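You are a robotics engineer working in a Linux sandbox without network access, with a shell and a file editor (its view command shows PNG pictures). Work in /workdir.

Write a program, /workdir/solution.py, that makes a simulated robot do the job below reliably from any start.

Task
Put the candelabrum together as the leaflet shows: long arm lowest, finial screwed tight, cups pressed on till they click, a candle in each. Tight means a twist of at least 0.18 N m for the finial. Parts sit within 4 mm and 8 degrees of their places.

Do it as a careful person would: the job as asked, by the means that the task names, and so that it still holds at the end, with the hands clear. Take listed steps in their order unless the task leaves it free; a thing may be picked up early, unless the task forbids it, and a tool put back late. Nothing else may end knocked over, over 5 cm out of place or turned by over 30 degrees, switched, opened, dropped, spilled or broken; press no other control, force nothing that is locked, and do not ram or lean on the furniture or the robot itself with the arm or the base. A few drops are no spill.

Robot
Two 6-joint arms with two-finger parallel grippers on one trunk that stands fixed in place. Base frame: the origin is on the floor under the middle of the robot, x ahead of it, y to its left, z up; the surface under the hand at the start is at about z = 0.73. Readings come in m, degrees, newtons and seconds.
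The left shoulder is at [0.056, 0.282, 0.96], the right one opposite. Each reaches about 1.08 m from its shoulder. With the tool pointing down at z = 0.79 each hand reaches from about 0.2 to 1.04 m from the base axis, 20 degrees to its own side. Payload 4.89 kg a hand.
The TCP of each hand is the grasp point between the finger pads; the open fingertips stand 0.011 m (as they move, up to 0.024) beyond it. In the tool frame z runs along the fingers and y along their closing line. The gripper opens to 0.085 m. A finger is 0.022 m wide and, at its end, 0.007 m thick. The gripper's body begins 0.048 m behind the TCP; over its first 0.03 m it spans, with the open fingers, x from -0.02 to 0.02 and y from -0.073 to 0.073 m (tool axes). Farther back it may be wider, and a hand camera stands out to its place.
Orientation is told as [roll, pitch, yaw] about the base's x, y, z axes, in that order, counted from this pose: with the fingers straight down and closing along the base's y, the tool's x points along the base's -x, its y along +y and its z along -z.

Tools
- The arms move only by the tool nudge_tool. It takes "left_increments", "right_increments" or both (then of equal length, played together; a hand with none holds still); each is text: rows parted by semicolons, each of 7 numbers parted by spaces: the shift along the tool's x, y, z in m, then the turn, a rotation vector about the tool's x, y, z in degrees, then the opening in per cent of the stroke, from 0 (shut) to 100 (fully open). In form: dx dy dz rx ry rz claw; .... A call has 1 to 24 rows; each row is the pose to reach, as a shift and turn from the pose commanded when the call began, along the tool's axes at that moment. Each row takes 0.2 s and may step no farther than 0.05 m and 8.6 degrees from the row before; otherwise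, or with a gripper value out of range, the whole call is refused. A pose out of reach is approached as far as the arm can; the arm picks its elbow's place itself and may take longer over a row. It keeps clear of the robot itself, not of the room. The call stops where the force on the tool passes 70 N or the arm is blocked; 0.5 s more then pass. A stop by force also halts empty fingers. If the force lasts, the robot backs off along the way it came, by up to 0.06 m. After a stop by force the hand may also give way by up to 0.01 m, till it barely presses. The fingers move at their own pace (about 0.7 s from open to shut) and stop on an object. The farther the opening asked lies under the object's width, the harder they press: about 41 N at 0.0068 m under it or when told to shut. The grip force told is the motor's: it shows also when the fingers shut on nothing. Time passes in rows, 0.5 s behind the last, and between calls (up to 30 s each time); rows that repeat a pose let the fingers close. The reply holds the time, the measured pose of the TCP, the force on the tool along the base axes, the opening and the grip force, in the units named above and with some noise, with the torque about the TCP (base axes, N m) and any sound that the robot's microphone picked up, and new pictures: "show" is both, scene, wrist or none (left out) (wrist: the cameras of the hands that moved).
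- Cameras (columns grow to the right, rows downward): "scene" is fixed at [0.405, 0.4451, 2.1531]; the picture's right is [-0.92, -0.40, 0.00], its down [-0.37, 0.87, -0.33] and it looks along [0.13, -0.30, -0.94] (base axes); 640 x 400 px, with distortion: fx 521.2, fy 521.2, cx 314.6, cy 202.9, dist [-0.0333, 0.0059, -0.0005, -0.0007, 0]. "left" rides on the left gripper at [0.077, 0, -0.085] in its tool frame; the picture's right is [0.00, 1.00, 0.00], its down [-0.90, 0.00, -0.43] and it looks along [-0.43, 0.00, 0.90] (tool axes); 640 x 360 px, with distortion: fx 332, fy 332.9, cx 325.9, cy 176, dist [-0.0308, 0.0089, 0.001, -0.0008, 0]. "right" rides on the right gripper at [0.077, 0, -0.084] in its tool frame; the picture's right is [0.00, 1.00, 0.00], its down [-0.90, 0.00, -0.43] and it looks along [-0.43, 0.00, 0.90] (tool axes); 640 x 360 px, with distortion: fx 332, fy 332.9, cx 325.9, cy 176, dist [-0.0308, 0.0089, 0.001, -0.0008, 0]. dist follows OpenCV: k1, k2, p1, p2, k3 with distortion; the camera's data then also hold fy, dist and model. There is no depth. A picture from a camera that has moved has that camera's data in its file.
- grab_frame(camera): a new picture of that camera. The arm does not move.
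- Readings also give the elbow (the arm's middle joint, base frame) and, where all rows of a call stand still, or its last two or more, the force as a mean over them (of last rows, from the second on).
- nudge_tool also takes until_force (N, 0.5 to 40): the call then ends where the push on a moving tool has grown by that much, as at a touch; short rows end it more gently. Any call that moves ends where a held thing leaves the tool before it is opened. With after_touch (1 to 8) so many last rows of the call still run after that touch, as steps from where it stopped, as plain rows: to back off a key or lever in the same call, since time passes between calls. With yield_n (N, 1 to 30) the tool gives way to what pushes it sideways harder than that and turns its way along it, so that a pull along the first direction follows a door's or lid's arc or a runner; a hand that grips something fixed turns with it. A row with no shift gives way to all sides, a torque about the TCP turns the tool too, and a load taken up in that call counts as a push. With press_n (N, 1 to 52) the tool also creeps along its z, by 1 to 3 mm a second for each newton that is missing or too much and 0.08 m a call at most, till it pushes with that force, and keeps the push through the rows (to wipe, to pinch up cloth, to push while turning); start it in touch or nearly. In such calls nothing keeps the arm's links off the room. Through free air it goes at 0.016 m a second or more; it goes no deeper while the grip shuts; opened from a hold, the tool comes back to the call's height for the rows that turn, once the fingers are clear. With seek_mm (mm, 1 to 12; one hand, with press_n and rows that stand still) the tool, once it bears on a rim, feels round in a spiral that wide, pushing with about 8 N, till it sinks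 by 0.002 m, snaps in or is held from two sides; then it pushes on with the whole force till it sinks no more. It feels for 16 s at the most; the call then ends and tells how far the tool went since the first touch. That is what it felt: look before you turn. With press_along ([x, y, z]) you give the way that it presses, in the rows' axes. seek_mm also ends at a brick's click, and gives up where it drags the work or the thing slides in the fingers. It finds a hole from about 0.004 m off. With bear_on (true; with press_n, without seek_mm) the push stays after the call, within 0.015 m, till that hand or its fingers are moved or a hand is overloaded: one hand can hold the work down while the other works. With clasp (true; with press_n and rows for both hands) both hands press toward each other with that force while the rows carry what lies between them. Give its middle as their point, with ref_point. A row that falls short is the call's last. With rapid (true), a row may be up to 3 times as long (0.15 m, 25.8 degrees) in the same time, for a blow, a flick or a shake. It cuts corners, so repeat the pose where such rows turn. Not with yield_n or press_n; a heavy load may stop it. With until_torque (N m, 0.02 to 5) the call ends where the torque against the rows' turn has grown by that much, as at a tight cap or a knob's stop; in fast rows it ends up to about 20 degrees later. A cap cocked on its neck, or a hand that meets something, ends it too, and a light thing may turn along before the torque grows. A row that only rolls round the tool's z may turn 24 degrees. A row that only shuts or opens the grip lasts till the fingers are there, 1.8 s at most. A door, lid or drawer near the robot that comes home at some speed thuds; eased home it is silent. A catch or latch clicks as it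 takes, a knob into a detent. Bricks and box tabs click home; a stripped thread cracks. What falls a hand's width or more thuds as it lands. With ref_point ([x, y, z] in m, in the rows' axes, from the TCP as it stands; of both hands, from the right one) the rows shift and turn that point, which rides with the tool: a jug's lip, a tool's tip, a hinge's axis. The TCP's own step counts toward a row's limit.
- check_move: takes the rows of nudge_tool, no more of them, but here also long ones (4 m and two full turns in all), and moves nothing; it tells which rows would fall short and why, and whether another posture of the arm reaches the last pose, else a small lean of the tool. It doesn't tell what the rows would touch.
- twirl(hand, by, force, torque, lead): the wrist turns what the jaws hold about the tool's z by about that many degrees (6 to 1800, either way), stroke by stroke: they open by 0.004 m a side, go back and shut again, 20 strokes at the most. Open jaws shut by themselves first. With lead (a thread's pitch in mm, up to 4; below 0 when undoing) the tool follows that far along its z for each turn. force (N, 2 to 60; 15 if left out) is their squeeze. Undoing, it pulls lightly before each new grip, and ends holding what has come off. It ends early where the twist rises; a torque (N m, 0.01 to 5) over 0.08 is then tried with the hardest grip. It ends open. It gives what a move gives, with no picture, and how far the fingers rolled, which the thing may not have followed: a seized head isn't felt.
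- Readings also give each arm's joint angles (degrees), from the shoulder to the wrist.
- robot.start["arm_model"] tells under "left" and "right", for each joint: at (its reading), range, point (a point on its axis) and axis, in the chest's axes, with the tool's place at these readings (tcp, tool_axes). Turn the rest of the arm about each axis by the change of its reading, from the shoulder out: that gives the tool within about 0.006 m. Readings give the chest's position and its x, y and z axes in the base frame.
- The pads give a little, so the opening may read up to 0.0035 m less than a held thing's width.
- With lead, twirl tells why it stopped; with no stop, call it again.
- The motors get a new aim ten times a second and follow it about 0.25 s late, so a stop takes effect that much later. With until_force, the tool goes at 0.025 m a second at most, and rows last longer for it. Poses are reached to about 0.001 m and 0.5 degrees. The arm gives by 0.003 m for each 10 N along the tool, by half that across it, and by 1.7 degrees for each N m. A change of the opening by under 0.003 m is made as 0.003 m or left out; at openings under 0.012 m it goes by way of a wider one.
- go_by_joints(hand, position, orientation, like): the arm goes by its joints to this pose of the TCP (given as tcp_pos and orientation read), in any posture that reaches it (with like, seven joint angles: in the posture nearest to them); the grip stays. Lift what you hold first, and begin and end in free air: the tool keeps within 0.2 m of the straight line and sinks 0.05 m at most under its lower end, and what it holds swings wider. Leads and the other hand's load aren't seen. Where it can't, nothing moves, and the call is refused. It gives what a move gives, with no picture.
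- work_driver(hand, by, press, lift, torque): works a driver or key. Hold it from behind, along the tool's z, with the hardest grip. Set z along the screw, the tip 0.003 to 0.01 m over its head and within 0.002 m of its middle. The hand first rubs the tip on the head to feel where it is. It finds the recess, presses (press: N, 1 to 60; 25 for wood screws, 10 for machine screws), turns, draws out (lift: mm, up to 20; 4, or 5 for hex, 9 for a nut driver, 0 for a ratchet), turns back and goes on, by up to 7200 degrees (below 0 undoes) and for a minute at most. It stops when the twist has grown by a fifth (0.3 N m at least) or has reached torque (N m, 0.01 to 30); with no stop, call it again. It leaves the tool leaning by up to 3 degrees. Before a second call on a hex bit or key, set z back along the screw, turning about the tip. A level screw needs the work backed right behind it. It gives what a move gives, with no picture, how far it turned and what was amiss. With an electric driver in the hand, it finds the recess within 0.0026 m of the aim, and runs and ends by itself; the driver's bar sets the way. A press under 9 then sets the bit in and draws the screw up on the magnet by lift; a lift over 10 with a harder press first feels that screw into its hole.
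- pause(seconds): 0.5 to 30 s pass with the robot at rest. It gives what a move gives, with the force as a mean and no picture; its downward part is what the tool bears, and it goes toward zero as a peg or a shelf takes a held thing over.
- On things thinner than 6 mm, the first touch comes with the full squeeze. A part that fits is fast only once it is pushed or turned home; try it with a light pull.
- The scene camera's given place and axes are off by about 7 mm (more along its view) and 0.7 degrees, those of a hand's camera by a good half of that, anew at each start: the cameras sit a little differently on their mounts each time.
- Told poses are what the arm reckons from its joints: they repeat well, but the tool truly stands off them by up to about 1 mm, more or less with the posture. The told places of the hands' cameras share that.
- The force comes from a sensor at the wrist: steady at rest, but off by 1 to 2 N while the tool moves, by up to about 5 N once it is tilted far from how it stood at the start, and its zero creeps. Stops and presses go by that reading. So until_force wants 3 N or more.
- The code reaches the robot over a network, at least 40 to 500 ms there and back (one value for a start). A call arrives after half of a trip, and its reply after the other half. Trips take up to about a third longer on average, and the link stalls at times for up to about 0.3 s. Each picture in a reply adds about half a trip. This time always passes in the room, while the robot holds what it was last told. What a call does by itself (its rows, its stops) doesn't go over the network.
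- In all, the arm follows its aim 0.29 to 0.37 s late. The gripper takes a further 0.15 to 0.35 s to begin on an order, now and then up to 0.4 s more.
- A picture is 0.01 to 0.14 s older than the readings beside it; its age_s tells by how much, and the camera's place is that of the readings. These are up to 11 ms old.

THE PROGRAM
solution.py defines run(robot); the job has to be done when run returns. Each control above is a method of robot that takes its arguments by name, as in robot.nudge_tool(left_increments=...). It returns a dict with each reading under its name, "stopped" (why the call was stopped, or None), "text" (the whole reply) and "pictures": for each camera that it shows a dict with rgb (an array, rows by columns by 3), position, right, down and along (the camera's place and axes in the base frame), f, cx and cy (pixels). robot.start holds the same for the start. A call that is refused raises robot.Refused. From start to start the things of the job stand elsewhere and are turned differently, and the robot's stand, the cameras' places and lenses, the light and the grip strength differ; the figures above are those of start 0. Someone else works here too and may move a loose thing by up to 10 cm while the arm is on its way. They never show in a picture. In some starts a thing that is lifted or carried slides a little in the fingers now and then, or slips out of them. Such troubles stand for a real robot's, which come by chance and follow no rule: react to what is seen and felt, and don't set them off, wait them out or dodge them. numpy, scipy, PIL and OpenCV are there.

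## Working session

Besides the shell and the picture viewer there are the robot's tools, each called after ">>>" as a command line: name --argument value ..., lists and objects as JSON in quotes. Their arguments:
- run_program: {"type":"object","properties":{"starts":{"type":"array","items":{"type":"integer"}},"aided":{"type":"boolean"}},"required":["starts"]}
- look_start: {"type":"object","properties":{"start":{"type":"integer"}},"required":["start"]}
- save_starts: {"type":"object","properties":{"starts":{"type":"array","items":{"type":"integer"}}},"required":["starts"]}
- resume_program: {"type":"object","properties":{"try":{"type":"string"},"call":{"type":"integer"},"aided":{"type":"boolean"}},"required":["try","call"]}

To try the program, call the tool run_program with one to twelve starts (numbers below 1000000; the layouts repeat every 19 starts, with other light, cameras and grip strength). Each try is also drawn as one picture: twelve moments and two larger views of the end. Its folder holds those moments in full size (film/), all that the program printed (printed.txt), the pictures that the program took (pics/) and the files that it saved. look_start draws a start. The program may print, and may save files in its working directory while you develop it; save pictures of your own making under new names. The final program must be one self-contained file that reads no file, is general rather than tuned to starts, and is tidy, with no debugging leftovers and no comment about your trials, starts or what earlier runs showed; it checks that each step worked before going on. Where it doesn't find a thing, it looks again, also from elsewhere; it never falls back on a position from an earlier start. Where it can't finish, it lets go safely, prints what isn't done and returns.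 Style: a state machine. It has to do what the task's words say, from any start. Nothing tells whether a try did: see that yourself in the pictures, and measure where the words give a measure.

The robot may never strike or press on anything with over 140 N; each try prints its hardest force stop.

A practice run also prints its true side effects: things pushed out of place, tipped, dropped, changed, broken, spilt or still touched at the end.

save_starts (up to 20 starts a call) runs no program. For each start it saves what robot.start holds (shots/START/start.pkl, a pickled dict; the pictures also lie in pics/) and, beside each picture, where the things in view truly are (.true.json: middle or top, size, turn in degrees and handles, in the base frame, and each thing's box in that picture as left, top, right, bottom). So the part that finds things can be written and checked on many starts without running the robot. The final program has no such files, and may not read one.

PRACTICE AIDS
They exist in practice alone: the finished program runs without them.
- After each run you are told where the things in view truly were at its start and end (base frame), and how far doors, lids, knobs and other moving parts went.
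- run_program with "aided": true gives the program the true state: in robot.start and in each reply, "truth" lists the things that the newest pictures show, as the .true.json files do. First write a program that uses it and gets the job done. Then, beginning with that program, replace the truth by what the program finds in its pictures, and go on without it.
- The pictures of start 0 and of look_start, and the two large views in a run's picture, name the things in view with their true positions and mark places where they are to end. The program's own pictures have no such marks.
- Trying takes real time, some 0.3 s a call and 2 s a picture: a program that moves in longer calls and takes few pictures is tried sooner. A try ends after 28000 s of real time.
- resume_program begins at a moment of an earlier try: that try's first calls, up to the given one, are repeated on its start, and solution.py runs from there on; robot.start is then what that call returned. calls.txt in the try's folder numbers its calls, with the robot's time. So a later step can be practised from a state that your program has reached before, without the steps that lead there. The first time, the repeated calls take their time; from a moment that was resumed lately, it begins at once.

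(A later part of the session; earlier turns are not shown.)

```bash
cd /workdir && cat dev/p3_parts.py dev/p4_fit.py
```

```text
# ---------------------------------------------------------------- the gripper and the parts

CAMERA_IN_TOOL = Pose(np.column_stack([EY, unit([-0.903, 0, -0.429]), unit([-0.429, 0, 0.903])]),
                      [0.078, 0, -0.085])
FULL_OPENING = 0.085


def fingertip(opening):
    """How far the fingertips stand beyond the TCP."""
    return math.sqrt(0.057 ** 2 - (opening / 2 - 0.0052) ** 2) - 0.0327


@functools.lru_cache(maxsize=None)
def gripper_shape(opening_mm):
    """The gripper with its camera and the wrist, in the tool's frame."""
    half, tip = opening_mm / 2, fingertip(opening_mm * MM) / MM
    shape = Shape("black", spacing=12)
    finger = [(11, half, half + 7, tip - 38, tip),
              (9, half + 6, half + 14, tip - 38, tip - 5),
              (15, half, half + 18, tip - 48, tip - 34),
              (15, half, half + 36, tip - 58, tip - 41),
              (20, 0.4 * half + 5, half / 2 + 55, -56, tip - 56),
              (20, 0, 73, -82, -48)]
    for side, (x, y0, y1, z0, z1) in itertools.product((-1, 1), finger):
        shape.box((-x, side * y0, z0), (x, side * y1, z1))
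    shape.box((-16, -44, -104), (16, 44, -82)).box((-58, -17, -120), (-31, 17, -83))
    shape.box((62, -17, -117), (100, 17, -83)).box((36, -7, -130), (70, 7, -103))
    return shape.lathe([(65, -300), (65, -195), (40, -175), (40, -103)]).done()


def pad_shape(opening_mm):
    """The finger pads, with only those edges that stand against the room."""
    half, tip = opening_mm / 2 + 0.15, fingertip(opening_mm * MM) / MM - 0.15
    shape = Shape("black")
    for side in (-1, 1):
        shape.box((-11.1, side * half, tip - 37), (11.1, side * (half + 6.6), tip))
    shape.edges = []
    for y in (-half, half):
        shape.line((-7, y, tip), (7, y, tip)).line((-11.1, y, tip - 4), (-11.1, y, tip - 30))
    return shape.done()


class Kind:
    """A sort of part. Its frame has z along its axis and the origin in its bottom face. Sizes are given in mm.

    rests: the ways it may lie, each a tilt about its y axis and the step of the headings to try.
    floor: how high over the table it is likely to lie.
    width, squeeze: its width between the fingers, and the opening that is asked for to hold it.
    holds: the grips, best first, each a height on its axis and how far the fingertips reach past that point.
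    rights: the tilt from which it comes to stand upright when it is let go."""

    def __init__(self, name, pieces, rests=(), floor=4, width=0, squeeze=0, holds=(), rights=10):
        self.name, self.pieces, self.rests, self.rights = name, [p.done() for p in pieces], rests, rights
        self.floor, self.width, self.squeeze = floor * MM, width * MM, squeeze * MM
        self.holds = np.array(holds) * MM
        self.flanges = []
        self.hull = np.vstack([piece.hull for piece in self.pieces])
        low, high = self.hull.min(0), self.hull.max(0)
        self.middle, self.radius = (low + high) / 2, norm(high - low) / 2

    @property
    def round(self):
        return not self.flanges

    def distance(self, points):
        return np.min([piece.distance(points) for piece in self.pieces], axis=0)

    def cloud(self):
        """Points all over the part."""
        low, high = self.hull.min(0), self.hull.max(0)
        grid = lattice(*(np.linspace(a, b, round((b - a) / (5 * MM)) + 1) for a, b in zip(low, high)))
        return np.vstack([grid[self.distance(grid) < 0.5 * MM], self.hull[::4]])


class Thing:
    """A part and where it is."""

    def __init__(self, kind, pose, score=0.0):
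        self.kind, self.pose, self.score = kind, pose, score

    @property
    def middle(self):
        return self.pose(self.kind.middle)

    @property
    def cloud(self):
        return self.pose(self.kind.cloud)

    @property
    def bottom(self):
        return float(self.pose(self.kind.hull)[:, 2].min())

    @property
    def tilt(self):
        return angle_between(self.pose.z, EZ)

    @property
    def upright(self):
        return self.tilt < 25


def arm_kind(name, span, height):
    """A cross arm: a hub with a square hole and two rods that bend up to a flange and a peg."""
    shape = Shape().box((-15.7, -15.7, 0), (15.7, 15.7, 14)).square(6.9, 6.9, 14)
    for side in (-1, 1):
        bend = [(side * (span - 11.3 * (1 - math.sin(t))), 0, 7 + 11.3 * (1 - math.cos(t)))
                for t in np.radians([0, 30, 60, 90])]
        shape.tube([(side * 15.7, 0, 7), *bend, (side * span, 0, height - 22)], 4.4)
        shape.lathe([(6.3, height - 22), (11, height - 16), (11, height - 12), (3.9, height - 12),
                     (3.9, height - 1), (2.9, height)], side * span, creases=(2, 5))
    kind = Kind(name, [shape], [(0, 3), (12, 3)], width=32, holds=[(7, 5), (7, 2), (7, -1), (7, -3)])
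    kind.flanges = [np.array([side * span, 0, height - 12]) * MM for side in (-1, 1)]
    return kind


FOOT = Kind("foot", [
    Shape("black").lathe([(65.3, 0), (65.8, 22), (59, 25.4)], creases=(1, 2)),
    Shape().lathe([(29.6, 25), (28.1, 30), (11, 37), (9, 43), (13.4, 50), (13.4, 53), (9, 60), (17.1, 66),
                   (17.1, 70.2)], creases=(1, 8))
    .box((-5.75, -5.75, 70), (5.75, 5.75, 97.5)).lathe([(3.9, 97.5), (3.9, 109), (3.1, 110)], creases=(2,))])
SHANK = Shape().box((-5.75, -5.75, 70), (5.75, 5.75, 97.5)).done()
LONG_ARM = arm_kind("long arm", 105, 46)
SHORT_ARM = arm_kind("short arm", 68, 56)
FINIAL = Kind("finial", [
    Shape().lathe([(10.7, 0), (14.1, 4.5), (14.1, 15.6), (5.3, 23), (7.5, 29.5), (2.2, 41)])],
    [(0, 360), (90, 15), (113, 15)], width=28, holds=[(15, 11), (15, 7), (16, 4.5)], rights=20)
PAN = Kind("drip pan", [
    Shape(detail=1.3).lathe([(14, 0), (22.7, 3), (22.7, 7)], creases=(0, 2)).ring((0, 0, 0), 4.6)
    .ring((0, 0, 2.1), 13.2, Shape.SUNK).ring((0, 0, 2.1), 4.6, Shape.SUNK)],
    [(0, 360), (180, 360)], floor=12, width=45, squeeze=30, holds=[(5, 11), (5, 7), (5, 3.5)])
CUP = Kind("cup", [
    Shape().lathe([(9.4, 0), (9.4, 12), (14.4, 16), (14.4, 36)], creases=(0, 3))
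    .ring((0, 0, 36), 12).ring((0, 0, 0), 4.6)],
    [(0, 360), (90, 15), (72, 15), (180, 360)], width=28.6, holds=[(28, 12), (28, 7), (28, 4.5), (20, 7)])
CANDLE = Kind("candle", [
    Shape("wax").lathe([(10.2, 0), (10.2, 30), (10.2, 50), (10.2, 70), (10.2, 89), (2.9, 99.5)])],
    [(0, 360), (90, 6)], width=20.2, squeeze=17, holds=[(62, 7), (62, 4)], rights=2)
PROPS = {CANDLE: Kind("candle holder", [Shape().lathe([(17, 0), (17, 20)])]),
         PAN: Kind("pan stand", [Shape().lathe([(11, -10), (11, 0), (4, 0), (4, 6)])])}
BOARD_HEIGHT = 0.008
LEAFLET_WIDTH, LEAFLET_HEIGHT = 0.42, 0.275


# ---------------------------------------------------------------- finding and measuring parts

SEEN = 0.46


def contours(things, views, around=()):
    solids = [(piece, thing.pose) for thing in (*things, *around) for piece in thing.kind.pieces]
    own = sum(len(thing.kind.pieces) for thing in things)
    found = (Contour(*solids[k], view, solids[:k] + solids[k + 1:]) for view in views for k in range(own))
    return [contour for contour in found if len(contour.points)]


def agreement(things, views, around=()):
    """The share of the things' outline, as far as it is in view, that lies on an edge of the pictures."""
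    good = total = 0.0
    for contour in contours(things, views, around):
        limit = max(1.2, 0.6 * MM * contour.scale)
        offsets, trust = contour.measure(2 * limit)
        weight = np.where(contour.outline, 1.0, contour.shape.detail)
        good += weight @ (ramp(trust, 0.05, 0.25) * np.exp(-0.5 * (offsets / limit) ** 2))
        total += weight.sum()
    return good / (total + 4)


def fit(things, views, give, spans, around=(), axes=np.eye(3), focus=None, camera=None):
    """Moves the things, as one body, till their edges lie on those of the pictures.

    give is how far they may be off along and about the axes (mm, degrees), spans how far edges are
    sought in each round (mm). Edges near the focus count most. A camera's mount is fitted along with them."""
    mount_give = (4, 4, 4, 1, 1, 1) if camera else (1e-6,) * 6
    spread = np.r_[give, mount_give] * np.tile(np.repeat([MM, math.radians(1)], 3), 2)
    moved = np.zeros(12)
    for span in spans:
        pivot = things[0].middle if focus is None else focus
        seen = contours(things, views, around)
        pads = [Contour(pad_shape(v.opening / MM), v.tool, v, on_fingers=True) for v in views if camera]
        rows = []
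        for contour in seen + pads:
            reach = max(1.5, span * MM * contour.scale)
            offsets, trust = contour.measure(reach)
            g, q = contour.sensitivity()
            pull = g @ contour.view.pose.R.T * (contour not in pads)
            if focus is not None:
                trust = trust / (1 + ((contour.points - focus) ** 2).sum(1) / (50 * MM) ** 2)
            rows.append(np.c_[pull @ axes, np.cross(contour.points - pivot, pull) @ axes, -g, -np.cross(q, g),
                              offsets, trust, np.full(len(g), reach)])
        if not rows:
            break
        table = np.vstack(rows)
        J, (offsets, trust, reach) = table[:, :12] * spread, table[:, 12:].T
        step = np.zeros(12)
        for share in (1, 0.5, 0.3, 0.3):
            weight = 0.3 * trust / (1 + ((offsets - J @ step) / (share * reach)) ** 2) / (0.3 * reach)
            step = np.linalg.solve(J.T @ (J * weight[:, None]) + np.eye(12), J.T @ (weight * offsets) - moved)
        moved += step
        step *= spread
        R = cv2.Rodrigues(axes @ step[3:6])[0]
        for thing in things:
            thing.pose = thing.pose.turned(R, pivot).shifted(axes @ step[:3])
        if camera:
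            camera.mount = camera.mount.stepped(step[6:])


class TopView:
    """Level slices through a region. Each cell tells how much it looks like a material in the views."""

    CELL, LAYER = 2 * MM, 4 * MM

    def __init__(self, views, centre, half_size):
        self.views, self.low = views, np.array(centre[:2]) - half_size
        self.size = tuple(np.ceil(2 * np.array(half_size) / self.CELL).astype(int))
        pixels = [lattice(np.arange(view.size[1]), np.arange(view.size[0]))[:, ::-1] for view in views]
        self.weights = [(np.maximum(-view.rays(px)[:, 2], 0) ** 3).reshape(view.free.shape).astype(np.float32)
                        * view.free for view, px in zip(views, pixels)]
        self.slices = {}

    def slice(self, material, layer):
        if (material, layer) not in self.slices:
            total = np.zeros((*self.size[::-1], 2), np.float32)
            for view, weight in zip(self.views, self.weights):
                origin = np.r_[self.low, layer * self.LAYER] - view.pose.p
                warp = view.K @ view.pose.R.T @ np.column_stack([self.CELL * EX, self.CELL * EY, origin])
                total += cv2.warpPerspective(cv2.merge([view.maps[material] * weight, weight]), warp, self.size,
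                                             flags=cv2.INTER_LINEAR | cv2.WARP_INVERSE_MAP)
            self.slices[material, layer] = total[..., 0] / (total[..., 1] + 0.02) / 255
        return self.slices[material, layer]

    def mean(self, material, places, probes):
        """The mean, for each place (x, y), over the probes (shift in x and y, height)."""
        total = np.zeros(len(places))
        layers = np.round(probes[:, 2] / self.LAYER).astype(int)
        for layer in set(layers):
            cells = (places[:, None] + probes[layers == layer, :2] - self.low) / self.CELL
            total += sample(self.slice(material, layer), cells).sum(1)
        return total / len(probes)

    def ring_means(self, material, height, inner, outer):
        """The mean over a level ring of these radii (mm) round each cell."""
        steps = np.arange(-outer, outer + 1, self.CELL / MM)
        radii = np.hypot(*np.meshgrid(steps, steps))
        ring = ((inner <= radii) & (radii <= outer)).astype(np.float32)
        return cv2.filter2D(self.slice(material, round(height / self.LAYER)), -1, ring / ring.sum())

    def foot(self, table):
        """Where a brass stem stands on a black disc with lighter ground all round; or None."""
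        disc = (self.ring_means("black", table + 0.024, 36, 58) - self.ring_means("felt", table + 0.008, 36, 58)
                - self.ring_means("black", table + 0.012, 76, 90))
        scores = np.minimum(2 * disc, self.ring_means("brass", table + 0.032, 0, 26)) + disc
        cell = np.array(np.unravel_index(scores.argmax(), scores.shape))[::-1]
        place = Pose(p=np.r_[self.low + cell * self.CELL, table])
        return Thing(FOOT, place, scores.max()) if scores.max() > 0.6 else None

    def matches(self, kind, tilt, step, floor):
        """Likely poses of a part that rests so on this floor, with their scores, best first."""
        shape, rest = kind.pieces[0], turn(EY, tilt)
        middle = rest @ kind.middle
        lift = EZ * (floor - (kind.hull @ rest.T)[:, 2].min()) - flat(middle)
        points, across, outline = shape.seen_from(rest.T @ (middle + 10 * EZ))
        some = np.flatnonzero(outline)[::max(1, outline.sum() // 50)]
        inner, outer = ((points[some] + across[some] * by * MM) @ rest.T + lift for by in (-2.5, 3.5))
        core = inner[np.argsort(np.linalg.norm(inner[:, :2], axis=1))[:6]]
        layer = self.slice(shape.colour, round(core[:, 2].mean() / self.LAYER))
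        reach = 2 * round(norm(core[0, :2]) / self.CELL) + 1
        near = cv2.blur(layer, (reach + 2, reach + 2)) > 0.25
        places = np.argwhere(near)[:, ::-1] * self.CELL + self.low
        if not len(places):
            return []
        yaws = range(0, 360, step)
        scores = np.array([self.mean(shape.colour, places, inner @ turn(EZ, yaw).T)
                           - self.mean(shape.colour, places, outer @ turn(EZ, yaw).T) for yaw in yaws])
        found = []
        while len(found) < 12 and scores.max() > 0.25:
            k, at = np.unravel_index(scores.argmax(), scores.shape)
            spin = turn(EZ, yaws[k])
            found.append(Thing(kind, Pose(spin @ rest, spin @ lift + flat(places[at])), scores[k, at]))
            alike = np.abs(wrap(np.array(yaws) - yaws[k])) < 60
            scores[np.ix_(alike, np.linalg.norm(places - places[at], axis=1) < 0.7 * kind.radius)] = 0
        return found


def shank_heading(foot, views):
    """The heading of the square shank's faces that lays its edges best on those in the views."""
    yaws = np.arange(45, 135, 1.0)
    scores = np.zeros(len(yaws))
    for view in views:
        seen = Thing(FOOT, foot.pose)
        fit([seen], [view], (1.5, 1.5, 0.3, 0, 0, 0), (1.5, 1), focus=foot.pose([0, 0, 80 * MM]))
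        for k, yaw in enumerate(yaws):
            contour = Contour(SHANK, Pose(turn(EZ, yaw), seen.pose.p), view)
            sides = [sample(view.rgb, contour.pixels + by * contour.normals) for by in (-0.8, 0.8)]
            slope = np.linalg.norm(sides[0] - sides[1], axis=1)
            scores[k] += (slope / (slope + 25)).sum() / (len(slope) + 4)
    return float(yaws[np.argmax(gaussian_filter1d(scores, 2, mode="wrap"))])


def clearest(views, thing, count):
    """The views that show most of a thing, and from nearest."""
    points = thing.pose(thing.kind.hull[::len(thing.kind.hull) // 40])
    worth = [view.shows(view.project(points)).mean() ** 2 / norm(view.pose.p - thing.middle) ** 2 for view in views]
    return [views[k] for k in np.argsort(worth)[::-1][:count] if worth[k] > 0.15 * max(worth)]


def overlap(a, b):
    """Whether two things claim the same space."""
    if norm(a.middle - b.middle) > a.kind.radius + b.kind.radius:
        return False
    small, large = sorted((a, b), key=lambda thing: thing.kind.radius)
    return (large.kind.distance(large.pose.inverse()(small.cloud)) < MM).mean() > 0.1


def refine(thing, views, around):
    """Fits a loose part to the views that show it best and gives it its score."""
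    best = clearest(views, thing, 4)
    fit([thing], best, (5, 5, 6, 8, 8, 8), (6, 4, 3, 2, 1.5, 1), around)
    thing.score = agreement([thing], best, around)


def detect(top, table, wanted, known, stock, expected=()):
    """The loose parts that the views show at wanted places, apart from the known things and no more than in stock."""
    def merit(thing):
        floating = max(thing.bottom - table - thing.kind.floor - BOARD_HEIGHT, 0)
        return thing.score - min(10 * floating, 0.15) + 0.04 * (thing in expected)

    candidates = list(expected)
    for kind in stock:
        guesses = [thing for tilt, step in kind.rests for thing in top.matches(kind, tilt, step, table + kind.floor)]
        for thing in guesses:
            rivals = [other.score for other in guesses if norm(other.middle - thing.middle) < kind.radius]
            taken = any(overlap(thing, other) for other in known)
            if wanted(thing.middle) and thing.score > 0.55 * max(rivals) and not taken:
                candidates.append(thing)
    for thing in candidates:
        refine(thing, top.views, known)
    found = []
    for thing in sorted(candidates, key=merit, reverse=True):
        plausible = merit(thing) > SEEN and wanted(thing.middle) and thing.bottom > table - 8 * MM
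        in_stock = sum(other.kind is thing.kind for other in found) < stock[thing.kind]
        if plausible and in_stock and not any(overlap(thing, other) for other in (*known, *found)):
            found.append(thing)
    return found


def raised_points(views, table):
    """Points of pattern that stand well above the table, triangulated from pairs of views."""
    sift, matcher = cv2.SIFT_create(1000, contrastThreshold=0.025), cv2.BFMatcher()
    features = []
    for view in views:
        grey = cv2.normalize(view.rgb.mean(2), None, 0, 255, cv2.NORM_MINMAX, cv2.CV_8U)
        keys, codes = sift.detectAndCompute(grey, view.free.astype(np.uint8))
        if len(keys) > 1:
            features.append((view.pose.p, view.rays([key.pt for key in keys]), codes))
    found = [np.zeros((0, 3))]
    for (a, rays_a, codes_a), (b, rays_b, codes_b) in itertools.combinations(features, 2):
        if not 0.05 < norm(a - b) < 0.35:
            continue
        pairs = [(m.queryIdx, m.trainIdx) for m, second in matcher.knnMatch(codes_a, codes_b, k=2)
                 if m.distance < 0.85 * second.distance]
        u, v = rays_a[[i for i, _ in pairs]], rays_b[[j for _, j in pairs]]
        normal = np.cross(u, v)
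        size = np.linalg.norm(normal, axis=1) + 1e-9
        depth = (np.cross(b - a, v) * normal).sum(1) / size ** 2
        points = a + u * depth[:, None]
        found.append(points[(np.abs(normal @ (b - a)) < 2 * MM * size) & (size > 0.1) & (depth > 0.12)
                            & (points[:, 2] > table + 0.02)])
    return np.vstack(found)


def leaflet_points(views, table):
    """Points all over the leaflet, which stands like a tent with its print toward the robot; or None."""
    points = raised_points(views, table)
    if len(points) < 12:
        return None
    chosen = np.zeros(len(points), bool)
    for a, b, c in points[np.random.default_rng(0).integers(len(points), size=(600, 3))]:
        normal = unit(np.cross(b - a, c - a))
        near = np.abs((points - a) @ normal) < 3 * MM
        if 0.1 < abs(normal[2]) < 0.8 and near.sum() > chosen.sum():
            chosen = near
    if chosen.sum() < 12:
        return None
    centre = np.median(points[chosen], axis=0)
    points = points[chosen & (np.linalg.norm(points - centre, axis=1) < 0.3)]
    centre = points.mean(0)
    normal = np.linalg.svd(points - centre, full_matrices=False)[2][2]
    along, slope = unit(np.cross(normal, EZ)), flat(normal) * -normal[2] / norm(flat(normal)) ** 2
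    corner = centre + (table - centre[2]) * (slope + EZ) - along * LEAFLET_WIDTH / 2
    corner += along * np.percentile((points - centre) @ along, [2, 98]).mean()
    shifts = np.arange(-0.06, 0.06, MM)
    evidence = np.zeros(len(shifts))
    for view, side in itertools.product(views, (0, LEAFLET_WIDTH)):
        line = corner + np.outer(np.arange(0.01, 0.12, 0.005), slope + EZ)
        pixels = view.project(line[:, None] + np.outer(shifts + side, along))
        light = np.log(sample(view.rgb, pixels).mean(2) + 10)
        evidence += (np.minimum(np.abs(np.gradient(light, axis=1)), 0.04) * view.shows(pixels)).sum(0)
    corner += along * shifts[np.argmax(gaussian_filter1d(evidence, 2))]
    s, h = lattice(np.linspace(0, LEAFLET_WIDTH, 43), np.arange(0, LEAFLET_HEIGHT, 0.01)).T
    base = corner + np.outer(s, along) + np.outer(h, EZ)
    return np.vstack([base + np.outer(h, slope), base + np.outer(2 * LEAFLET_HEIGHT - h, slope)])
```

```bash
cd /workdir && cat dev/p5_hand.py dev/dbg.py
```

```text
# ---------------------------------------------------------------- the hands

class Trouble(Exception):
    """A step did not go as expected."""


class Link:
    """The robot's controls, with the newest readings kept."""

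    def __init__(self, robot):
        self.robot = robot
        self.readings = dict(robot.start)

    def call(self, control, **arguments):
        try:
            reply = getattr(self.robot, control)(**arguments)
        except self.robot.Refused as refusal:
            raise Trouble(f"{control} was refused: {refusal}") from None
        self.readings.update(reply)
        return reply


class Hand:
    """One arm. Its aim is the commanded pose; its load is the part in its fingers, placed in the tool's frame."""

    WRIST_BEHIND, WRIST_LINK, WRIST_ASIDE, LONGEST_STRETCH = 0.242, 0.1, 0.134, 0.808

    def __init__(self, link, side):
        self.link, self.side = link, side
        self.sign = 1 if side == "left" else -1
        self.base = np.array([0.06, 0.42 * self.sign, 0]) + link.readings["chest position"]
        self.home = Pose(tool_axes(0), [0.42, 0.55 * self.sign, 1.08])
        self.camera = Camera()
        self.aim = self.pose
        self.opening = FULL_OPENING
        self.load, self.marks = None, []

    def reading(self, name):
        return self.link.readings[f"{self.side}_{name}"]

    @property
    def pose(self):
        R = Rotation.from_euler("xyz", self.reading("orientation"), degrees=True).as_matrix()
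        return Pose(R @ POINTING_DOWN, self.reading("tcp_pos"))

    @property
    def width(self):
        return float(np.clip(self.reading("grip_width"), 0, FULL_OPENING))

    @property
    def carried(self):
        """The load, placed in the room."""
        return Thing(self.load.kind, self.pose @ self.load.pose)

    def grips(self, kind):
        return abs(self.width - kind.width) < 2.5 * MM and self.reading("grip_force") > 5

    def bearing(self, point):
        """The heading of the arm's plane when the wrist is over this point."""
        out = flat(point - self.base)
        return heading(out) + self.sign * math.degrees(math.asin(self.WRIST_ASIDE / max(norm(out), 0.14)))

    def joints(self, pose):
        """Where the two joints between forearm and hand lie at this pose, the forearm's first."""
        wrist = pose.p - self.WRIST_BEHIND * pose.z
        normal = toward(self.bearing(wrist) + 90)
        joint = wrist - self.WRIST_LINK * unit(cross(pose.z, normal))
        return np.array([joint + self.sign * self.WRIST_ASIDE * normal, joint])

    def posture(self, pose):
        """How far the arm is stretched and how far the last joint is rolled at this pose."""
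        forearm, joint = self.joints(pose)
        return norm(forearm - self.base), angle_between(pose.x, joint - pose.p + self.WRIST_BEHIND * pose.z)

    def reaches(self, pose):
        stretch, roll = self.posture(pose)
        return 0.2 < stretch < self.LONGEST_STRETCH and roll < 165

    def strain(self, pose):
        """How awkward a pose is for the arm."""
        if not self.reaches(pose):
            return math.inf
        stretch, roll = self.posture(pose)
        return (roll / 100) ** 2 + stretch + (max(stretch - 0.77, 0) / 0.03) ** 2

    def line(self, start, goal, pace):
        """Poses from start to goal in steps no longer than pace, turning the way that the wrist can."""
        ends = []
        for pose in (start, goal):
            tilt, bearing = shortest_turn(-EZ, pose.z), self.bearing(pose.p - self.WRIST_BEHIND * pose.z)
            yaw = bearing + wrap(heading(-tilt.T @ pose.x) - bearing)
            ends.append(np.r_[pose.p, Rotation.from_matrix(tilt).as_rotvec(), yaw])
        way = ends[1] - ends[0]
        n = max(1, math.ceil(max(norm(way[:3]) / pace, (math.degrees(norm(way[3:6])) + abs(way[6])) / 7.5)))
        steps = [ends[0] + way * (k + 1) / n for k in range(n)]
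        return [Pose(cv2.Rodrigues(s[3:6])[0] @ tool_axes(s[6]), s[:3]) for s in steps]

    def play(self, poses, **options):
        steps = [self.aim.step_to(pose) for pose in poses]
        claw = 100 * self.opening / FULL_OPENING
        rows = ";".join(" ".join(f"{v:.5f}" for v in (*s[:3], *np.degrees(s[3:]), claw)) for s in steps)
        reply = self.link.call("nudge_tool", **{self.side + "_increments": rows}, show="none", **options)
        self.aim = self.pose if reply["stopped"] else poses[-1]
        if self.load and not self.grips(self.load.kind):
            raise Trouble(f"the {self.load.kind.name} slipped out of the {self.side} hand")
        return reply

    def go(self, goal, pace, **options):
        """Moves straight to the goal. Returns why it stopped on the way, or None."""
        poses = self.line(self.aim, goal, pace)
        for first in range(0, len(poses), 24):
            stopped = self.play(poses[first:first + 24], **options)["stopped"]
            if stopped:
                return stopped
        return None

    def move(self, goal, pace=0.035, **options):
        """Moves straight to a goal that nothing should keep it from."""
        stopped = self.go(goal, pace, **options)
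        if stopped or norm(self.pose.p - goal.p) > 0.012:
            self.aim = self.pose
            raise Trouble(f"the {self.side} hand did not arrive: {stopped or 'it fell short'}")

    def settle(self, goal):
        """Moves to the goal and takes out what the arm stands off it."""
        self.move(goal, 0.015)
        for _ in range(2):
            self.rest()
            error = self.aim.step_to(self.pose)
            if norm(error[:3]) < 0.5 * MM and norm(error[3:]) < math.radians(0.5):
                break
            self.aim = self.aim.stepped(0.7 * error)
            self.move(goal)

    def open_to(self, opening):
        self.opening = min(opening, FULL_OPENING)
        self.play([self.aim])

    def rest(self, seconds=0.6):
        """Waits till the arm is still and returns the force on the tool."""
        return np.array(self.link.call("pause", seconds=seconds)[self.side + "_mean force"])

    def withdraw(self):
        """Takes any push off the fingers, opens them and raises the hand."""
        self.go(self.pose, 0.01)
        self.open_to(self.width + 0.012)
        rises = [pose for pose in self.line(self.aim, self.aim.raised(0.07), 0.01) if self.reaches(pose)]
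        if rises:
            self.go(rises[-1], 0.01)

    def feel_in(self):
        """Lets the load feel its way over a rim into its seat."""
        self.play([self.aim] * 3, press_n=8, seek_mm=3, press_along=[float(v) for v in -self.aim.R[2]])
        self.aim = self.pose

    def tighten(self, enough):
        """Turns the part between the fingers on till it stands up to enough twist. The fingers end open.

        Returns the twist that it has borne in two steps at least."""
        opening, start = self.opening, self.aim
        self.rest()
        free, twists = self.reading("wrist_torque")[2], [0.0, 0.0]
        self.open_to(0)
        while len(twists) < 26 and twists[-2] < enough:
            self.play([self.aim.stepped([0, 0, 0, 0, 0, math.radians(1.5)])])
            bisect.insort(twists, self.reading("wrist_torque")[2] - free)
        self.open_to(opening)
        self.move(start)
        return twists[-2]

    def bear_down(self, push):
        """Pushes down a step harder and gives way to the sideways part of the push. Returns the clicks heard."""
        reply = self.play([self.aim.shifted(0.1 * MM * flat(push)).raised(-1.5 * MM)] * 3)
        return sum(line.count("snap") + line.count("click") for line in reply["text"].splitlines() if "heard" in line)

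    def resists_pull(self, unloaded):
        """Whether the part between the fingers stays where it is under a light pull."""
        start = self.pose
        while self.rest()[2] - unloaded[2] > -2.5 and self.aim.p[2] < start.p[2] + 6 * MM:
            self.play([self.aim.raised(0.7 * MM)])
        resists = self.pose.p[2] < start.p[2] + 2 * MM
        self.go(start, 0.002)
        return resists

    def look(self, around=()):
        """A picture from where the hand is. A part in the fingers is measured in it."""
        self.rest()
        picture = self.link.call("grab_frame", camera=self.side)["pictures"][self.side]
        view = View(picture, self.camera, self.pose, self.width)
        if self.load:
            view.least_drop = 0.3
            self.measure_load(view, around)
            view.least_drop = 0.0
            view.mask_load(self.carried)
        return view

    def take(self, thing):
        """Notes a part as held: the pads bring it to their middle and square to themselves."""
        pose = self.pose.inverse() @ thing.pose
        contact = pose([0, 0, thing.kind.holds[0, 0]])
        if thing.kind.round:
            squared = shortest_turn(pose.z, pose.z * [1, 0, 1])
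        else:
            squared = shortest_turn(pose.y, pose.y * [0, 1, 0])
        self.load = Thing(thing.kind, pose.turned(squared, contact).shifted(-EY * contact[1]))
        self.marks = []

    def unchanged(self, view):
        """The share of the held part's edges that lie in this picture where they lay when it was last measured."""
        same = total = 0.0
        for contour in self.marks:
            (before, trust), (now, trust_now) = contour.measure(2), contour.measure(2, view)
            weight = (trust > 0.2) * contour.normals[:, 1] ** 2
            same += weight @ ((trust_now > 0) & (np.abs(now - before) < 0.8))
            total += weight.sum()
        return same / max(total, 1)

    def measure_load(self, view, around):
        """Fits the held part to a picture, unless it shows that the part has not slid or swung between the pads.

        One picture hardly tells a swing from a shift, so the likelier change wins unless another fits far better."""
        def trial(pose, give, spans, doubt):
            thing = Thing(self.load.kind, view.tool @ pose)
            fit([thing], [view], give, spans, around, view.tool.R)
            score = agreement([thing], [view], around) - doubt
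            pose = view.tool.inverse() @ thing.pose
            return Thing(thing.kind, pose, score - 0.2 * norm(self.load.pose.step_to(pose)[3:]))

        if self.unchanged(view) > 0.5:
            return
        pose, pads, down = self.load.pose, EZ * (fingertip(self.width) - 8 * MM), -view.tool.R[2]
        trials = [trial(pose, (0.5, 0.3, 0.5, 0.3, 0.3, 0.3), (2, 1, 0.7), 0)]
        if self.marks:
            trials += [trial(pose.shifted(down * by * MM), (0.5, 0.3, 1.5, 0.3, 0.3, 0.3), (2.5, 1.5, 1, 0.7), 0.03)
                       for by in (2, 5, 8, 11)]
            trials += [trial(pose.turned(turn(EY, swing), pads).shifted([x * MM, 0, z * MM]),
                             (3, 0.4, 3, 0.5, 5, 0.5), (4, 2.5, 1.5, 1, 0.7), 0.12)
                       for x, z, swing in itertools.product((-6, 0, 6), (0, 8), (-14, 0, 14))]
        self.load = max(trials, key=lambda thing: thing.score)
        self.marks = contours([self.carried], [view], around)


# ======== development hooks (not part of the final program)
import pickle, time, traceback
np.set_printoptions(precision=4, suppress=True, linewidth=200)
DBG = dict(views=[], truth=[], job=None, n=0, state='', t0=time.time(), calls=0)
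LOG = open('log.txt', 'w')
def log(*a): print(*a, file=LOG); LOG.flush()
def mmv(v): return '[' + ' '.join('%.1f' % (x * 1000) for x in v) + ']'
def desc(t): return '%s yaw %.0f lean %.0f' % (mmv(t.p), wrap(heading(t.y) - 90), math.degrees(math.asin(t.x[2])))
NAMES = {'candelabrum foot': 'foot', 'candle cup': 'cup', 'dinner candle': 'candle'}
def vs(t):
    c = [u for u in DBG['truth'] if NAMES.get(u['name'], u['name']) == t.kind.name]
    if not c: return ''
    u = min(c, key=lambda u: norm(t.middle - u['centre']))
    return 'err %s tilt %.0f/%d' % (mmv(t.middle - u['centre']), t.tilt, u['tilt']) + (' yaw %.1f' % wrap(heading(t.pose.x) - u['yaw'], 90) if t.kind.flanges or t.kind is FOOT else '')
def hook(cls, name):
    def deco(f):
        old = getattr(cls, name); setattr(cls, name, lambda self, *a, **k: f(old, self, *a, **k))
    return deco
@hook(Link, 'call')
def _(old, self, control, **k):
    r = old(self, control, **k); DBG['calls'] += 1
    if control == 'grab_frame': DBG['pic'] = r['pictures'][k['camera']]; DBG['truth'] = r.get('truth') or []
    else:
        extra = [l[:150] for l in r['text'].split('\n') if l and not l.startswith(('left', 'right', 'chest', 'clock')) and 'changed by as much' not in l]
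        if extra: log('   >> #%d' % DBG['calls'], control, extra)
    return r
@hook(Hand, 'look')
def _(old, self, *a):
    before = self.load
    v = old(self, *a); J = DBG['job']; v.n = len(DBG['views'])
    pk = lambda t: (t.kind.name, t.pose.R, t.pose.p)
    pic = dict(DBG['pic']); pic['rgb'] = cv2.imencode('.png', np.asarray(pic['rgb']))[1]
    rec = dict(n=v.n, state=DBG['state'], call=DBG['calls'], side=self.side, pic=pic, tool=(v.tool.R, v.tool.p), width=v.opening, mount=(self.camera.mount.R, self.camera.mount.p), truth=DBG['truth'],
               parts=[pk(t) for t in J.work.parts], loose=[pk(t) for t in J.room.loose], load=self.load and pk(self.carried), before=before and pk(before), table=J.room.table)
    DBG['views'].append(0)
    with open('views%d.pkl' % (v.n // 80), 'ab') as f: pickle.dump(rec, f)
    if self.load:
        s = before.pose.step_to(self.load.pose)
        log('   v%d load same %.2f score %.2f moved %s %.1f deg' % (v.n, DBG['same'], self.load.score, mmv(self.load.middle - before.middle), math.degrees(norm(s[3:]))), vs(self.carried))
    return v
@hook(Hand, 'go')
def _(old, self, goal, pace, **k):
    r = old(self, goal, pace, **k)
    if k.get('until_force', 99) < 10 and (r or self.load): log('   touch' if r else '   NO touch', 'above goal %.1f' % ((self.pose.p[2] - goal.p[2]) * 1000), 'lat', mmv((self.pose.p - goal.p)[:2]), self.reading('force'))
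    return r
@hook(Hand, 'unchanged')
def _(old, self, v):
    DBG['same'] = old(self, v); return DBG['same']
@hook(Hand, 'tighten')
def _(old, self, n):
    c = DBG['calls']; r = old(self, n); log('   twist held %.2f' % r, DBG['calls'] - c, 'calls'); return r
@hook(Candelabrum, 'follow')
def _(old, self, views, *a):
    p = self.foot.part.pose; r = old(self, views, *a)
    log('   v%d follow %.2f moved %s' % (views[-1].n, r, mmv(self.foot.part.pose.p - p.p)), vs(self.foot.part), *[vs(a.part)[-9:] for a in self.arms if a.part]); return r
@hook(Candelabrum, 'shows')
def _(old, self, seat, views):
    r = old(self, seat, views); log('   shows', seat.kind.name, 'on' if seat.part else 'EMPTY', '%.2f' % r, vs(seat.part) if seat.part and len(views) == 1 else ''); return r
@hook(Room, 'ground')
def _(old, self, thing, views):
    a = vs(thing); old(self, thing, views); log('   v%d seen' % views[-1].n, thing.kind.name, '%.2f' % thing.score, mmv(thing.middle), 'tilt %.0f' % thing.tilt, a, '->', vs(thing))
for _s in State:
    def _f(old, self, _s=_s):
        DBG['job'] = self; DBG['state'] = _s.name
        if _s not in (State.CHOOSE, State.GRASP): log('%s #%d t=%.0f cpu=%.0f' % (_s.name, DBG['calls'], self.link.readings['clock'], time.process_time()))
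        try: r = old(self)
        except Trouble as e: log('!! TROUBLE #%d v%d' % (DBG['calls'], len(DBG['views'])), _s.name, e); raise
        except Exception: log(traceback.format_exc()); raise
        if _s is State.SURVEY: log('   found', [(t.kind.name, round(float(t.score), 2), round(t.tilt)) for t in self.room.loose], 'table %.4f' % self.room.table, mmv(self.work.foot.part.pose.p))
        if _s is State.CHOOSE and r is State.APPROACH:
            t = self.transfer; log('PLAN', t.thing.kind.name, 'tilt %.0f' % t.thing.tilt, t.hand.side, 'cost %.1f' % t.cost, desc(t.pick), '->', 'seat ' + mmv(t.goal.pose.p) if isinstance(t.goal, Seat) else (mmv(t.goal.point), t.goal.heading))
        return r
    hook(Job, _s.name.lower())(_f)
@hook(Hand, 'play')
def _(old, self, poses, **k):
    try: return old(self, poses, **k)
    finally:
        if DBG['state'] == 'PRESS' and len(poses) == 3: log('     press', self.side, 'z %.1f aim %.1f' % (self.pose.p[2] * 1000, self.aim.p[2] * 1000), self.reading('mean force'))
```

```bash
cd /workdir && cat dev/p6_plan.py
```

```text
# ---------------------------------------------------------------- the room and the plans

HOVER, SLACK, RELEASE_SLACK, RIM_OPENING = 0.07, 0.016, 0.012, 0.0185
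LEANS = (0, 12, -12, 24, -24, 36, -36)
LOWEST_LEAN, HIGHEST_LEAN = -38, 58

Choice = collections.namedtuple("Choice", "cost tool")
Spot = collections.namedtuple("Spot", "point heading")
Transfer = collections.namedtuple("Transfer", "cost hand thing pick opening goal")
cost_of = operator.attrgetter("cost")


class Seat:
    """The place of a part on another one. Entry is how far over this place the part meets its guide."""

    def __init__(self, kind, carrier=None, offset=(0, 0, 0), entry=0, yaw=0):
        self.kind, self.carrier, self.entry = kind, carrier, entry * MM
        self.offset = Pose(turn(EZ, yaw), offset)
        self.part = None
        self.fast = kind not in (FINIAL, CUP)

    @property
    def pose(self):
        return self.carrier.part.pose @ self.offset

    @property
    def play(self):
        """How far over its place the part rests till it is screwed or pressed home."""
        return {FINIAL: 7.4 * MM, CUP: 1.4 * MM}.get(self.kind, 0)

    def bears(self, other):
        return other is self or (other.carrier is not None and self.bears(other.carrier))


class Candelabrum:
    """The foot and the seats on it, in stages as the leaflet orders them."""

    def __init__(self):
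        self.foot = Seat(FOOT)
        self.arms = [Seat(LONG_ARM, self.foot, EZ * 70 * MM, 40), Seat(SHORT_ARM, self.foot, EZ * 84 * MM, 26, 90)]
        self.finial = Seat(FINIAL, self.foot, EZ * 98 * MM, 12)
        pegs = [(arm, flange) for arm in self.arms for flange in arm.kind.flanges]
        pans = [Seat(PAN, arm, flange, 12) for arm, flange in pegs]
        self.cups = [Seat(CUP, arm, flange + EZ * 2.1 * MM, 10) for arm, flange in pegs]
        candles = [Seat(CANDLE, cup, EZ * 16 * MM, 20) for cup in self.cups]
        self.stages = [self.arms[:1], self.arms[1:], [self.finial], pans, self.cups, candles]
        self.seats = [seat for stage in self.stages for seat in stage]

    @property
    def parts(self):
        return [seat.part for seat in (self.foot, *self.seats) if seat.part]

    @property
    def missing(self):
        """How many parts of each kind are still to be put on."""
        return collections.Counter(seat.kind for seat in self.seats if not seat.part)

    def parts_on(self, base):
        return [seat.part for seat in self.seats if seat.part and base.bears(seat)]

    def others(self, parts):
        return [part for part in self.parts if part not in parts]

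    def mount(self, seat):
        seat.part = Thing(seat.kind, seat.pose.raised(0 if seat.fast else seat.play))

    def unmount(self, base):
        for seat in self.seats:
            if base.bears(seat):
                seat.part, seat.fast = None, seat.kind not in (FINIAL, CUP)

    def displace(self, move):
        for part in self.parts:
            part.pose = move @ part.pose

    def follow(self, views, table, focus=None):
        """Fits what is built so far to the views, most closely round the focus. Returns how well it agrees."""
        self.displace(Pose(p=EZ * (table - self.foot.part.pose.p[2])))
        fit(self.parts, views, (5, 5, 0.5, 0, 0, 2 if self.arms[0].part else 0), (7, 4, 2.5, 1.5))
        for arm in self.arms:
            group = self.parts_on(arm)
            if group:
                fit(group, views, (0, 0, 0, 0, 0, 2), (4, 2, 1), self.others(group))
        fit(self.parts, views, (1, 1, 0.5, 0, 0, 0), (1.5, 1, 0.7), focus=focus)
        return agreement(self.parts, views)

    def shows(self, seat, views):
        """How well the views show a part on this seat, in its place and upright."""
        expected = seat.part.pose if seat.part else seat.pose.raised(seat.play)
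        thing, around = Thing(seat.kind, expected), self.others([seat.part])
        best = clearest(views, thing, 4)
        fit([thing], best, (1, 1, 1, 2, 2, 2), (2.5, 1.5, 1), around)
        in_place = norm(thing.pose.p - expected.p) < 3 * MM and thing.tilt < 7
        return agreement([thing], best, around) if in_place else 0.0


class Room:
    """What is known of the table and of all that stands on it."""

    CENTRE, HALF_SIZE = (0.7, 0.0), (0.45, 0.8)

    def __init__(self):
        self.table = 0.73
        self.candelabrum = Candelabrum()
        self.loose, self.props = [], []
        self.leaflet = self.clutter = np.zeros((0, 3))
        self.low = np.subtract(self.CENTRE, self.HALF_SIZE)
        self.maps = {name: np.zeros((2, 2), np.float32) for name in ("boards", "to edge", "bare", "covered")}

    def chart(self, top):
        """Maps the boards, and how far each place lies from the table's edge and from anything but bare table."""
        def patches(mask, grain, least, fill=cv2.convexHull):
            mask = cv2.morphologyEx(mask.astype(np.uint8), cv2.MORPH_OPEN, np.ones((grain, grain), np.uint8))
            outlines = cv2.findContours(mask, cv2.RETR_EXTERNAL, cv2.CHAIN_APPROX_SIMPLE)[0]
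            filled = np.zeros_like(mask)
            for outline in outlines:
                if cv2.contourArea(outline) * top.CELL ** 2 > least:
                    cv2.fillConvexPoly(filled, fill(outline), 1)
            return filled

        def rectangle(outline):
            return np.round(cv2.boxPoints(cv2.minAreaRect(outline))).astype(np.int32)

        def depth(mask):
            return cv2.distanceTransform(mask.astype(np.uint8), cv2.DIST_L2, 5) * top.CELL

        layer = round(self.table / top.LAYER)
        bare, felt = top.slice("table", layer) > 0.6, top.slice("felt", layer + 2) > 0.5
        boards = cv2.dilate(patches(felt, 3, 0.01, rectangle), np.ones((5, 5), np.uint8))
        self.maps = {"boards": boards.astype(np.float32), "to edge": depth(patches(bare | (boards > 0), 9, 0.2)),
                     "bare": depth(bare), "covered": depth(~bare & (boards == 0))}

    def note_clutter(self):
        """Takes what covers the table and is no part of the job as a low obstacle."""
        grid = lattice(np.arange(0.3, 1.0, 0.01), np.arange(-0.75, 0.75, 0.01), [self.table + 0.05])
        self.clutter = np.zeros((0, 3))
        unknown = cKDTree(self.obstacles()[:, :2]).query(grid[:, :2])[0] > 0.05
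        covered = grid[unknown & (self.read("covered", grid) > 0.012) & (self.read("to edge", grid) > 0.05)]
        if len(covered):
            self.clutter = grid[cKDTree(covered).query(grid)[0] < 0.045]

    def read(self, name, points):
        return sample(self.maps[name], (np.atleast_2d(points)[:, :2] - self.low) / TopView.CELL)

    def floor(self, points):
        return self.table + BOARD_HEIGHT * self.read("boards", points)

    def on_table(self, point):
        return self.read("to edge", point)[0] > 6 * MM

    def ground(self, thing, views):
        """Sets a round part that stands on the table or a board exactly upright on it."""
        levels = [self.table, self.table + BOARD_HEIGHT] + [self.table + 0.018] * (thing.kind is PAN)
        levels = levels[:1] if self.floor(thing.middle)[0] < self.table + BOARD_HEIGHT / 2 else levels[1:]
        level = min(levels, key=lambda level: abs(thing.pose.p[2] - level))
        if thing.kind.round and thing.tilt < 12 and abs(thing.pose.p[2] - level) < (4 + 3 * (thing.kind is CANDLE)) * MM:
            thing.pose = Pose(p=flat(thing.middle) + EZ * level)
            fit([thing], views, (2, 2, 0, 0, 0, 0), (2, 1, 0.7), [t for t in self.loose if t is not thing])

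    def obstacles(self, without=None):
        things = (*self.candelabrum.parts, *self.loose, *self.props)
        return np.vstack([self.leaflet, self.clutter, *(thing.cloud for thing in things if thing is not without)])

    def spots(self, thing):
        """Roomy places on the bare table to set a part down, nearest first."""
        grid = lattice(np.arange(0.44, 0.86, 0.02), np.arange(-0.66, 0.67, 0.02), [self.table])
        room = np.minimum(self.read("bare", grid), self.read("to edge", grid) - 0.04)
        room = np.minimum(room, cKDTree(self.obstacles(thing)[:, :2]).query(grid[:, :2])[0] - 0.01)
        room -= thing.kind.radius if not thing.kind.round else 0.02
        cost = np.linalg.norm(flat(thing.middle) - grid * [1, 1, 0], axis=1) - 6 * np.minimum(room, 0.06)
        chosen = []
        for k in np.argsort(cost):
            if room[k] > 0.02 and all(norm(grid[k] - other) > 0.07 for other in chosen):
                chosen.append(grid[k])
        return chosen


class Planner:
    """Chooses grips, places and routes that the arms reach and that keep clear of the room."""

    JOINT_RADIUS = 0.075

    def __init__(self, room, hands, without=None):
        self.room, self.hands = room, hands
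        self.points = room.obstacles(without)

    def avoid(self, tool):
        """Takes the other hand, at this pose, as one more obstacle."""
        self.points = np.vstack([self.points, tool(gripper_shape(round(FULL_OPENING / MM)).hull)])

    def headroom(self, hand, tool, opening, load=None):
        """How far the hand and its load stay over the table and the boards, with more to spare farther back."""
        hull = gripper_shape(round(opening / MM)).hull
        points = [tool(hull) + np.outer(0.05 * np.minimum(hull[:, 2], 0), EZ),
                  hand.joints(tool) - self.JOINT_RADIUS * EZ]
        points = np.vstack(points + ([tool(load.cloud)] if load else []))
        return float((points[:, 2] - self.room.floor(points)).min())

    def gap(self, hand, tool, opening, load=None):
        """How far the hand and its load stay from the things, up to 25 mm."""
        gripper, local = gripper_shape(round(opening / MM)), tool.inverse()(self.points)
        near = ((local > gripper.low - 0.025) & (local < gripper.high + 0.025)).all(1)
        gap = gripper.distance(local[near]).min(initial=0.025)
        gap = min(gap, cdist(hand.joints(tool), self.points).min(initial=1) - self.JOINT_RADIUS)
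        if load:
            near = cdist([load.middle], local)[0] < load.kind.radius + 0.025
            gap = load.kind.distance(load.pose.inverse()(local[near])).min(initial=gap)
        return float(gap)

    def crowding(self, hand, tool, opening, width, margin=1.3 * MM):
        """How tight it is for the fingers to come straight down to this pose and shut."""
        if min(self.headroom(hand, tool, opening), self.headroom(hand, tool, width)) < margin:
            return math.inf
        cost = 0.0
        for share in (0, 0.35, 0.7, 1):
            gap = self.gap(hand, tool.raised(share * HOVER), opening)
            if gap < margin:
                return math.inf
            cost += max(14 * MM - gap, 0) / (3 * MM)
        return cost

    def best(self, hand, tools, opening, width, limit=math.inf):
        """The least awkward and least crowded of these poses, if any costs less than the limit."""
        best = Choice(limit, None)
        strains = [Choice(hand.strain(tool.raised(HOVER)), tool) for tool in tools]
        for strain, tool in sorted(strains, key=cost_of):
            if strain < best.cost and hand.reaches(tool):
                best = min(best, Choice(strain + self.crowding(hand, tool, opening, width), tool), key=cost_of)
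        return best if best.tool else None

    @staticmethod
    def ways_to_hold(thing, leans):
        """Choices of groups of tool poses, cheapest first. Those of a group hold the part alike."""
        kind, pose = thing.kind, thing.pose
        if not kind.round:
            down, closings = -pose.z, [[pose.y, -pose.y]]
        elif abs(thing.tilt - 90) > 65:
            down = -pose.z * np.sign(pose.z[2])
            closings = [[unit(cross(down, toward(angle))) for angle in range(0, 360, 15)]]
        else:
            down, closings = -EZ, [[unit(cross(EZ, pose.z)) * side] for side in (-1, 1)]
        ways = []
        for lean, group in itertools.product(leans, closings):
            axes = [np.column_stack([cross(y, down), y, down]) @ turn(EY, lean) for y in group]
            for rank, (height, depth) in enumerate(kind.holds):
                tools = [Pose(R, pose([0, 0, height]) + R[:, 2] * (depth - fingertip(kind.width))) for R in axes]
                ways.append(Choice(abs(lean) / 10 + 1.5 * rank, tools))
        return sorted(ways, key=cost_of)

    def grip(self, hand, thing, leans=LEANS):
        """The best tool pose to take hold of a part, whatever is to follow; or None."""
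        best, width = Choice(math.inf, None), thing.kind.width
        for cost, tools in self.ways_to_hold(thing, leans):
            choice = self.best(hand, tools, width + SLACK, width, best.cost - cost) if cost < best.cost else None
            best = Choice(cost + choice.cost, choice.tool) if choice else best
        return best if best.tool else None

    def place(self, hand, load, goal, limit=math.inf):
        """The best tool pose that has a held part on a seat or a spot."""
        kind, cost = load.kind, 0.0
        if isinstance(goal, Seat):
            tools = [goal.pose.raised(goal.play) @ Pose(turn(EZ, spin)) @ load.pose.inverse()
                     for spin in range(0, 360, 15 if kind.round else 180)]
        else:
            ideal = math.degrees(math.atan2(load.pose.z[0], -load.pose.z[2]))
            if goal.heading is None:
                yaws, spare = range(0, 360, 15), kind.rights
            else:
                yaws, spare = [goal.heading + 180 * (ideal > 0)], 25
                ideal -= math.copysign(90, ideal)
            lean = min(max(ideal, LOWEST_LEAN), HIGHEST_LEAN)
            if abs(lean - ideal) > spare:
                return None
            cost = abs(lean) / 10 + abs(lean - ideal) / 2
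            resting = Thing(kind, Pose(tool_axes(0, lean)) @ load.pose)
            fingers = gripper_shape(round(kind.width / MM)).hull @ tool_axes(0, lean)[2]
            height = np.clip(1.5 * MM - fingers.min(), -resting.bottom, 4 * MM - resting.bottom)
            tool = Pose(tool_axes(0, lean), EZ * height - flat(resting.middle))
            tools = [Pose(turn(EZ, yaw), goal.point) @ tool for yaw in yaws]
        choice = self.best(hand, tools, kind.width + RELEASE_SLACK, kind.width, limit - cost)
        return choice and Choice(choice.cost + cost, choice.tool)

    def transfer(self, thing, goal):
        """The best way to take a part straight to a seat or a spot; or None."""
        best, width = Transfer(math.inf, *[None] * 5), thing.kind.width
        leans = LEANS if thing.upright else (*LEANS, 48, HIGHEST_LEAN)
        for (cost, tools), hand in itertools.product(self.ways_to_hold(thing, leans), self.hands):
            if cost >= best.cost:
                break
            if not any(hand.reaches(tool.raised(HOVER)) for tool in tools):
                continue
            place = self.place(hand, Thing(thing.kind, tools[0].inverse() @ thing.pose), goal, best.cost - cost)
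            for slack, extra in ((SLACK, 0), (SLACK / 2, 2)) if place else ():
                so_far = cost + place.cost + extra
                pick = self.best(hand, tools, width + slack, width, best.cost - so_far)
                if pick:
                    best = Transfer(so_far + pick.cost, hand, thing, pick.tool, width + slack, goal)
        return best if best.hand else None

    def staging(self, thing, seat):
        """A transfer that brings a part nearer to its seat: it is stood up, put within reach or laid ready."""
        kind, options, further = thing.kind, [], []
        for point in self.room.spots(thing):
            onward = seat and self.transfer(Thing(kind, Pose(p=point)), seat)
            further.append((onward.cost if onward else 12, point))
            stand = (onward or not thing.upright) and self.transfer(thing, Spot(point, None))
            if stand:
                options.append(stand._replace(cost=stand.cost + further[-1][0]))
            if len(options) > 3:
                break
        if not thing.upright and kind.round and min(map(cost_of, options), default=math.inf) > 18:
            for cost, point in further:
                lays = self.layings(thing, point)
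                options += [lay._replace(cost=lay.cost + cost + 4) for lay in lays]
                if lays and sum(option.goal.heading is not None for option in options) > 2:
                    break
        return min(options, key=cost_of, default=None)

    def layings(self, thing, point):
        """The best transfer, if any, that lays a part at a point so that it can be stood up there."""
        ready = []
        for angle in range(0, 360, 30):
            lying = Thing(thing.kind, Pose(turn(EZ, angle) @ turn(EY, 90)))
            lying.pose = lying.pose.shifted(point - flat(lying.middle) - EZ * lying.bottom)
            stand = self.transfer(lying, Spot(point, None))
            if stand:
                ready.append((stand.cost, angle))
        for cost, angle in sorted(ready):
            lay = self.transfer(thing, Spot(point, angle))
            if lay:
                return [lay._replace(cost=lay.cost + cost)]
        return []

    def route(self, hand, goal):
        """Waypoints that take a hand to the goal, as low as is safe and clear of everything; or None."""
        start, held = hand.aim, (hand.width, hand.load)
        least_gap = min(0.02, *(self.gap(hand, pose, *held) for pose in (start, goal))) - 3 * MM
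        least_headroom = min(0.02, *(self.headroom(hand, pose, *held) for pose in (start, goal))) - 3 * MM

        def over(pose, height):
            pose = pose.raised(height - pose.p[2])
            for _ in range(15):
                pose = pose if hand.reaches(pose) else pose.shifted(0.01 * unit(flat(hand.base - pose.p)))
            return pose

        def nearer(pose, by):
            return pose.shifted(-EX * np.clip(pose.p[0] - 0.42, 0, by))

        def clear(waypoints):
            poses = (pose for a, b in zip([start, *waypoints], waypoints) for pose in hand.line(a, b, 0.02))
            return all((hand.reaches(pose) or norm(pose.p - start.p) < 0.03)
                       and self.headroom(hand, pose, *held) > least_headroom
                       and self.gap(hand, pose, *held) > least_gap for pose in poses)

        if norm(flat(goal.p - start.p)) < 0.07 and norm(start.step_to(goal)[3:]) < 0.6 and clear([goal]):
            return [goal]
        height = max(pose.p[2] + max(0.12 - self.headroom(hand, pose, *held), 0) for pose in (start, goal))
        for rise, pull in sorted(itertools.product(np.arange(0, 0.25, 0.04), (0, 0.08, 0.16, 0.3)), key=sum):
            first, last = over(start, height + rise), over(goal, height + rise)
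            waypoints = [first, nearer(first, pull), nearer(last, pull), last, goal]
            if clear(waypoints):
                return waypoints
        return None
```

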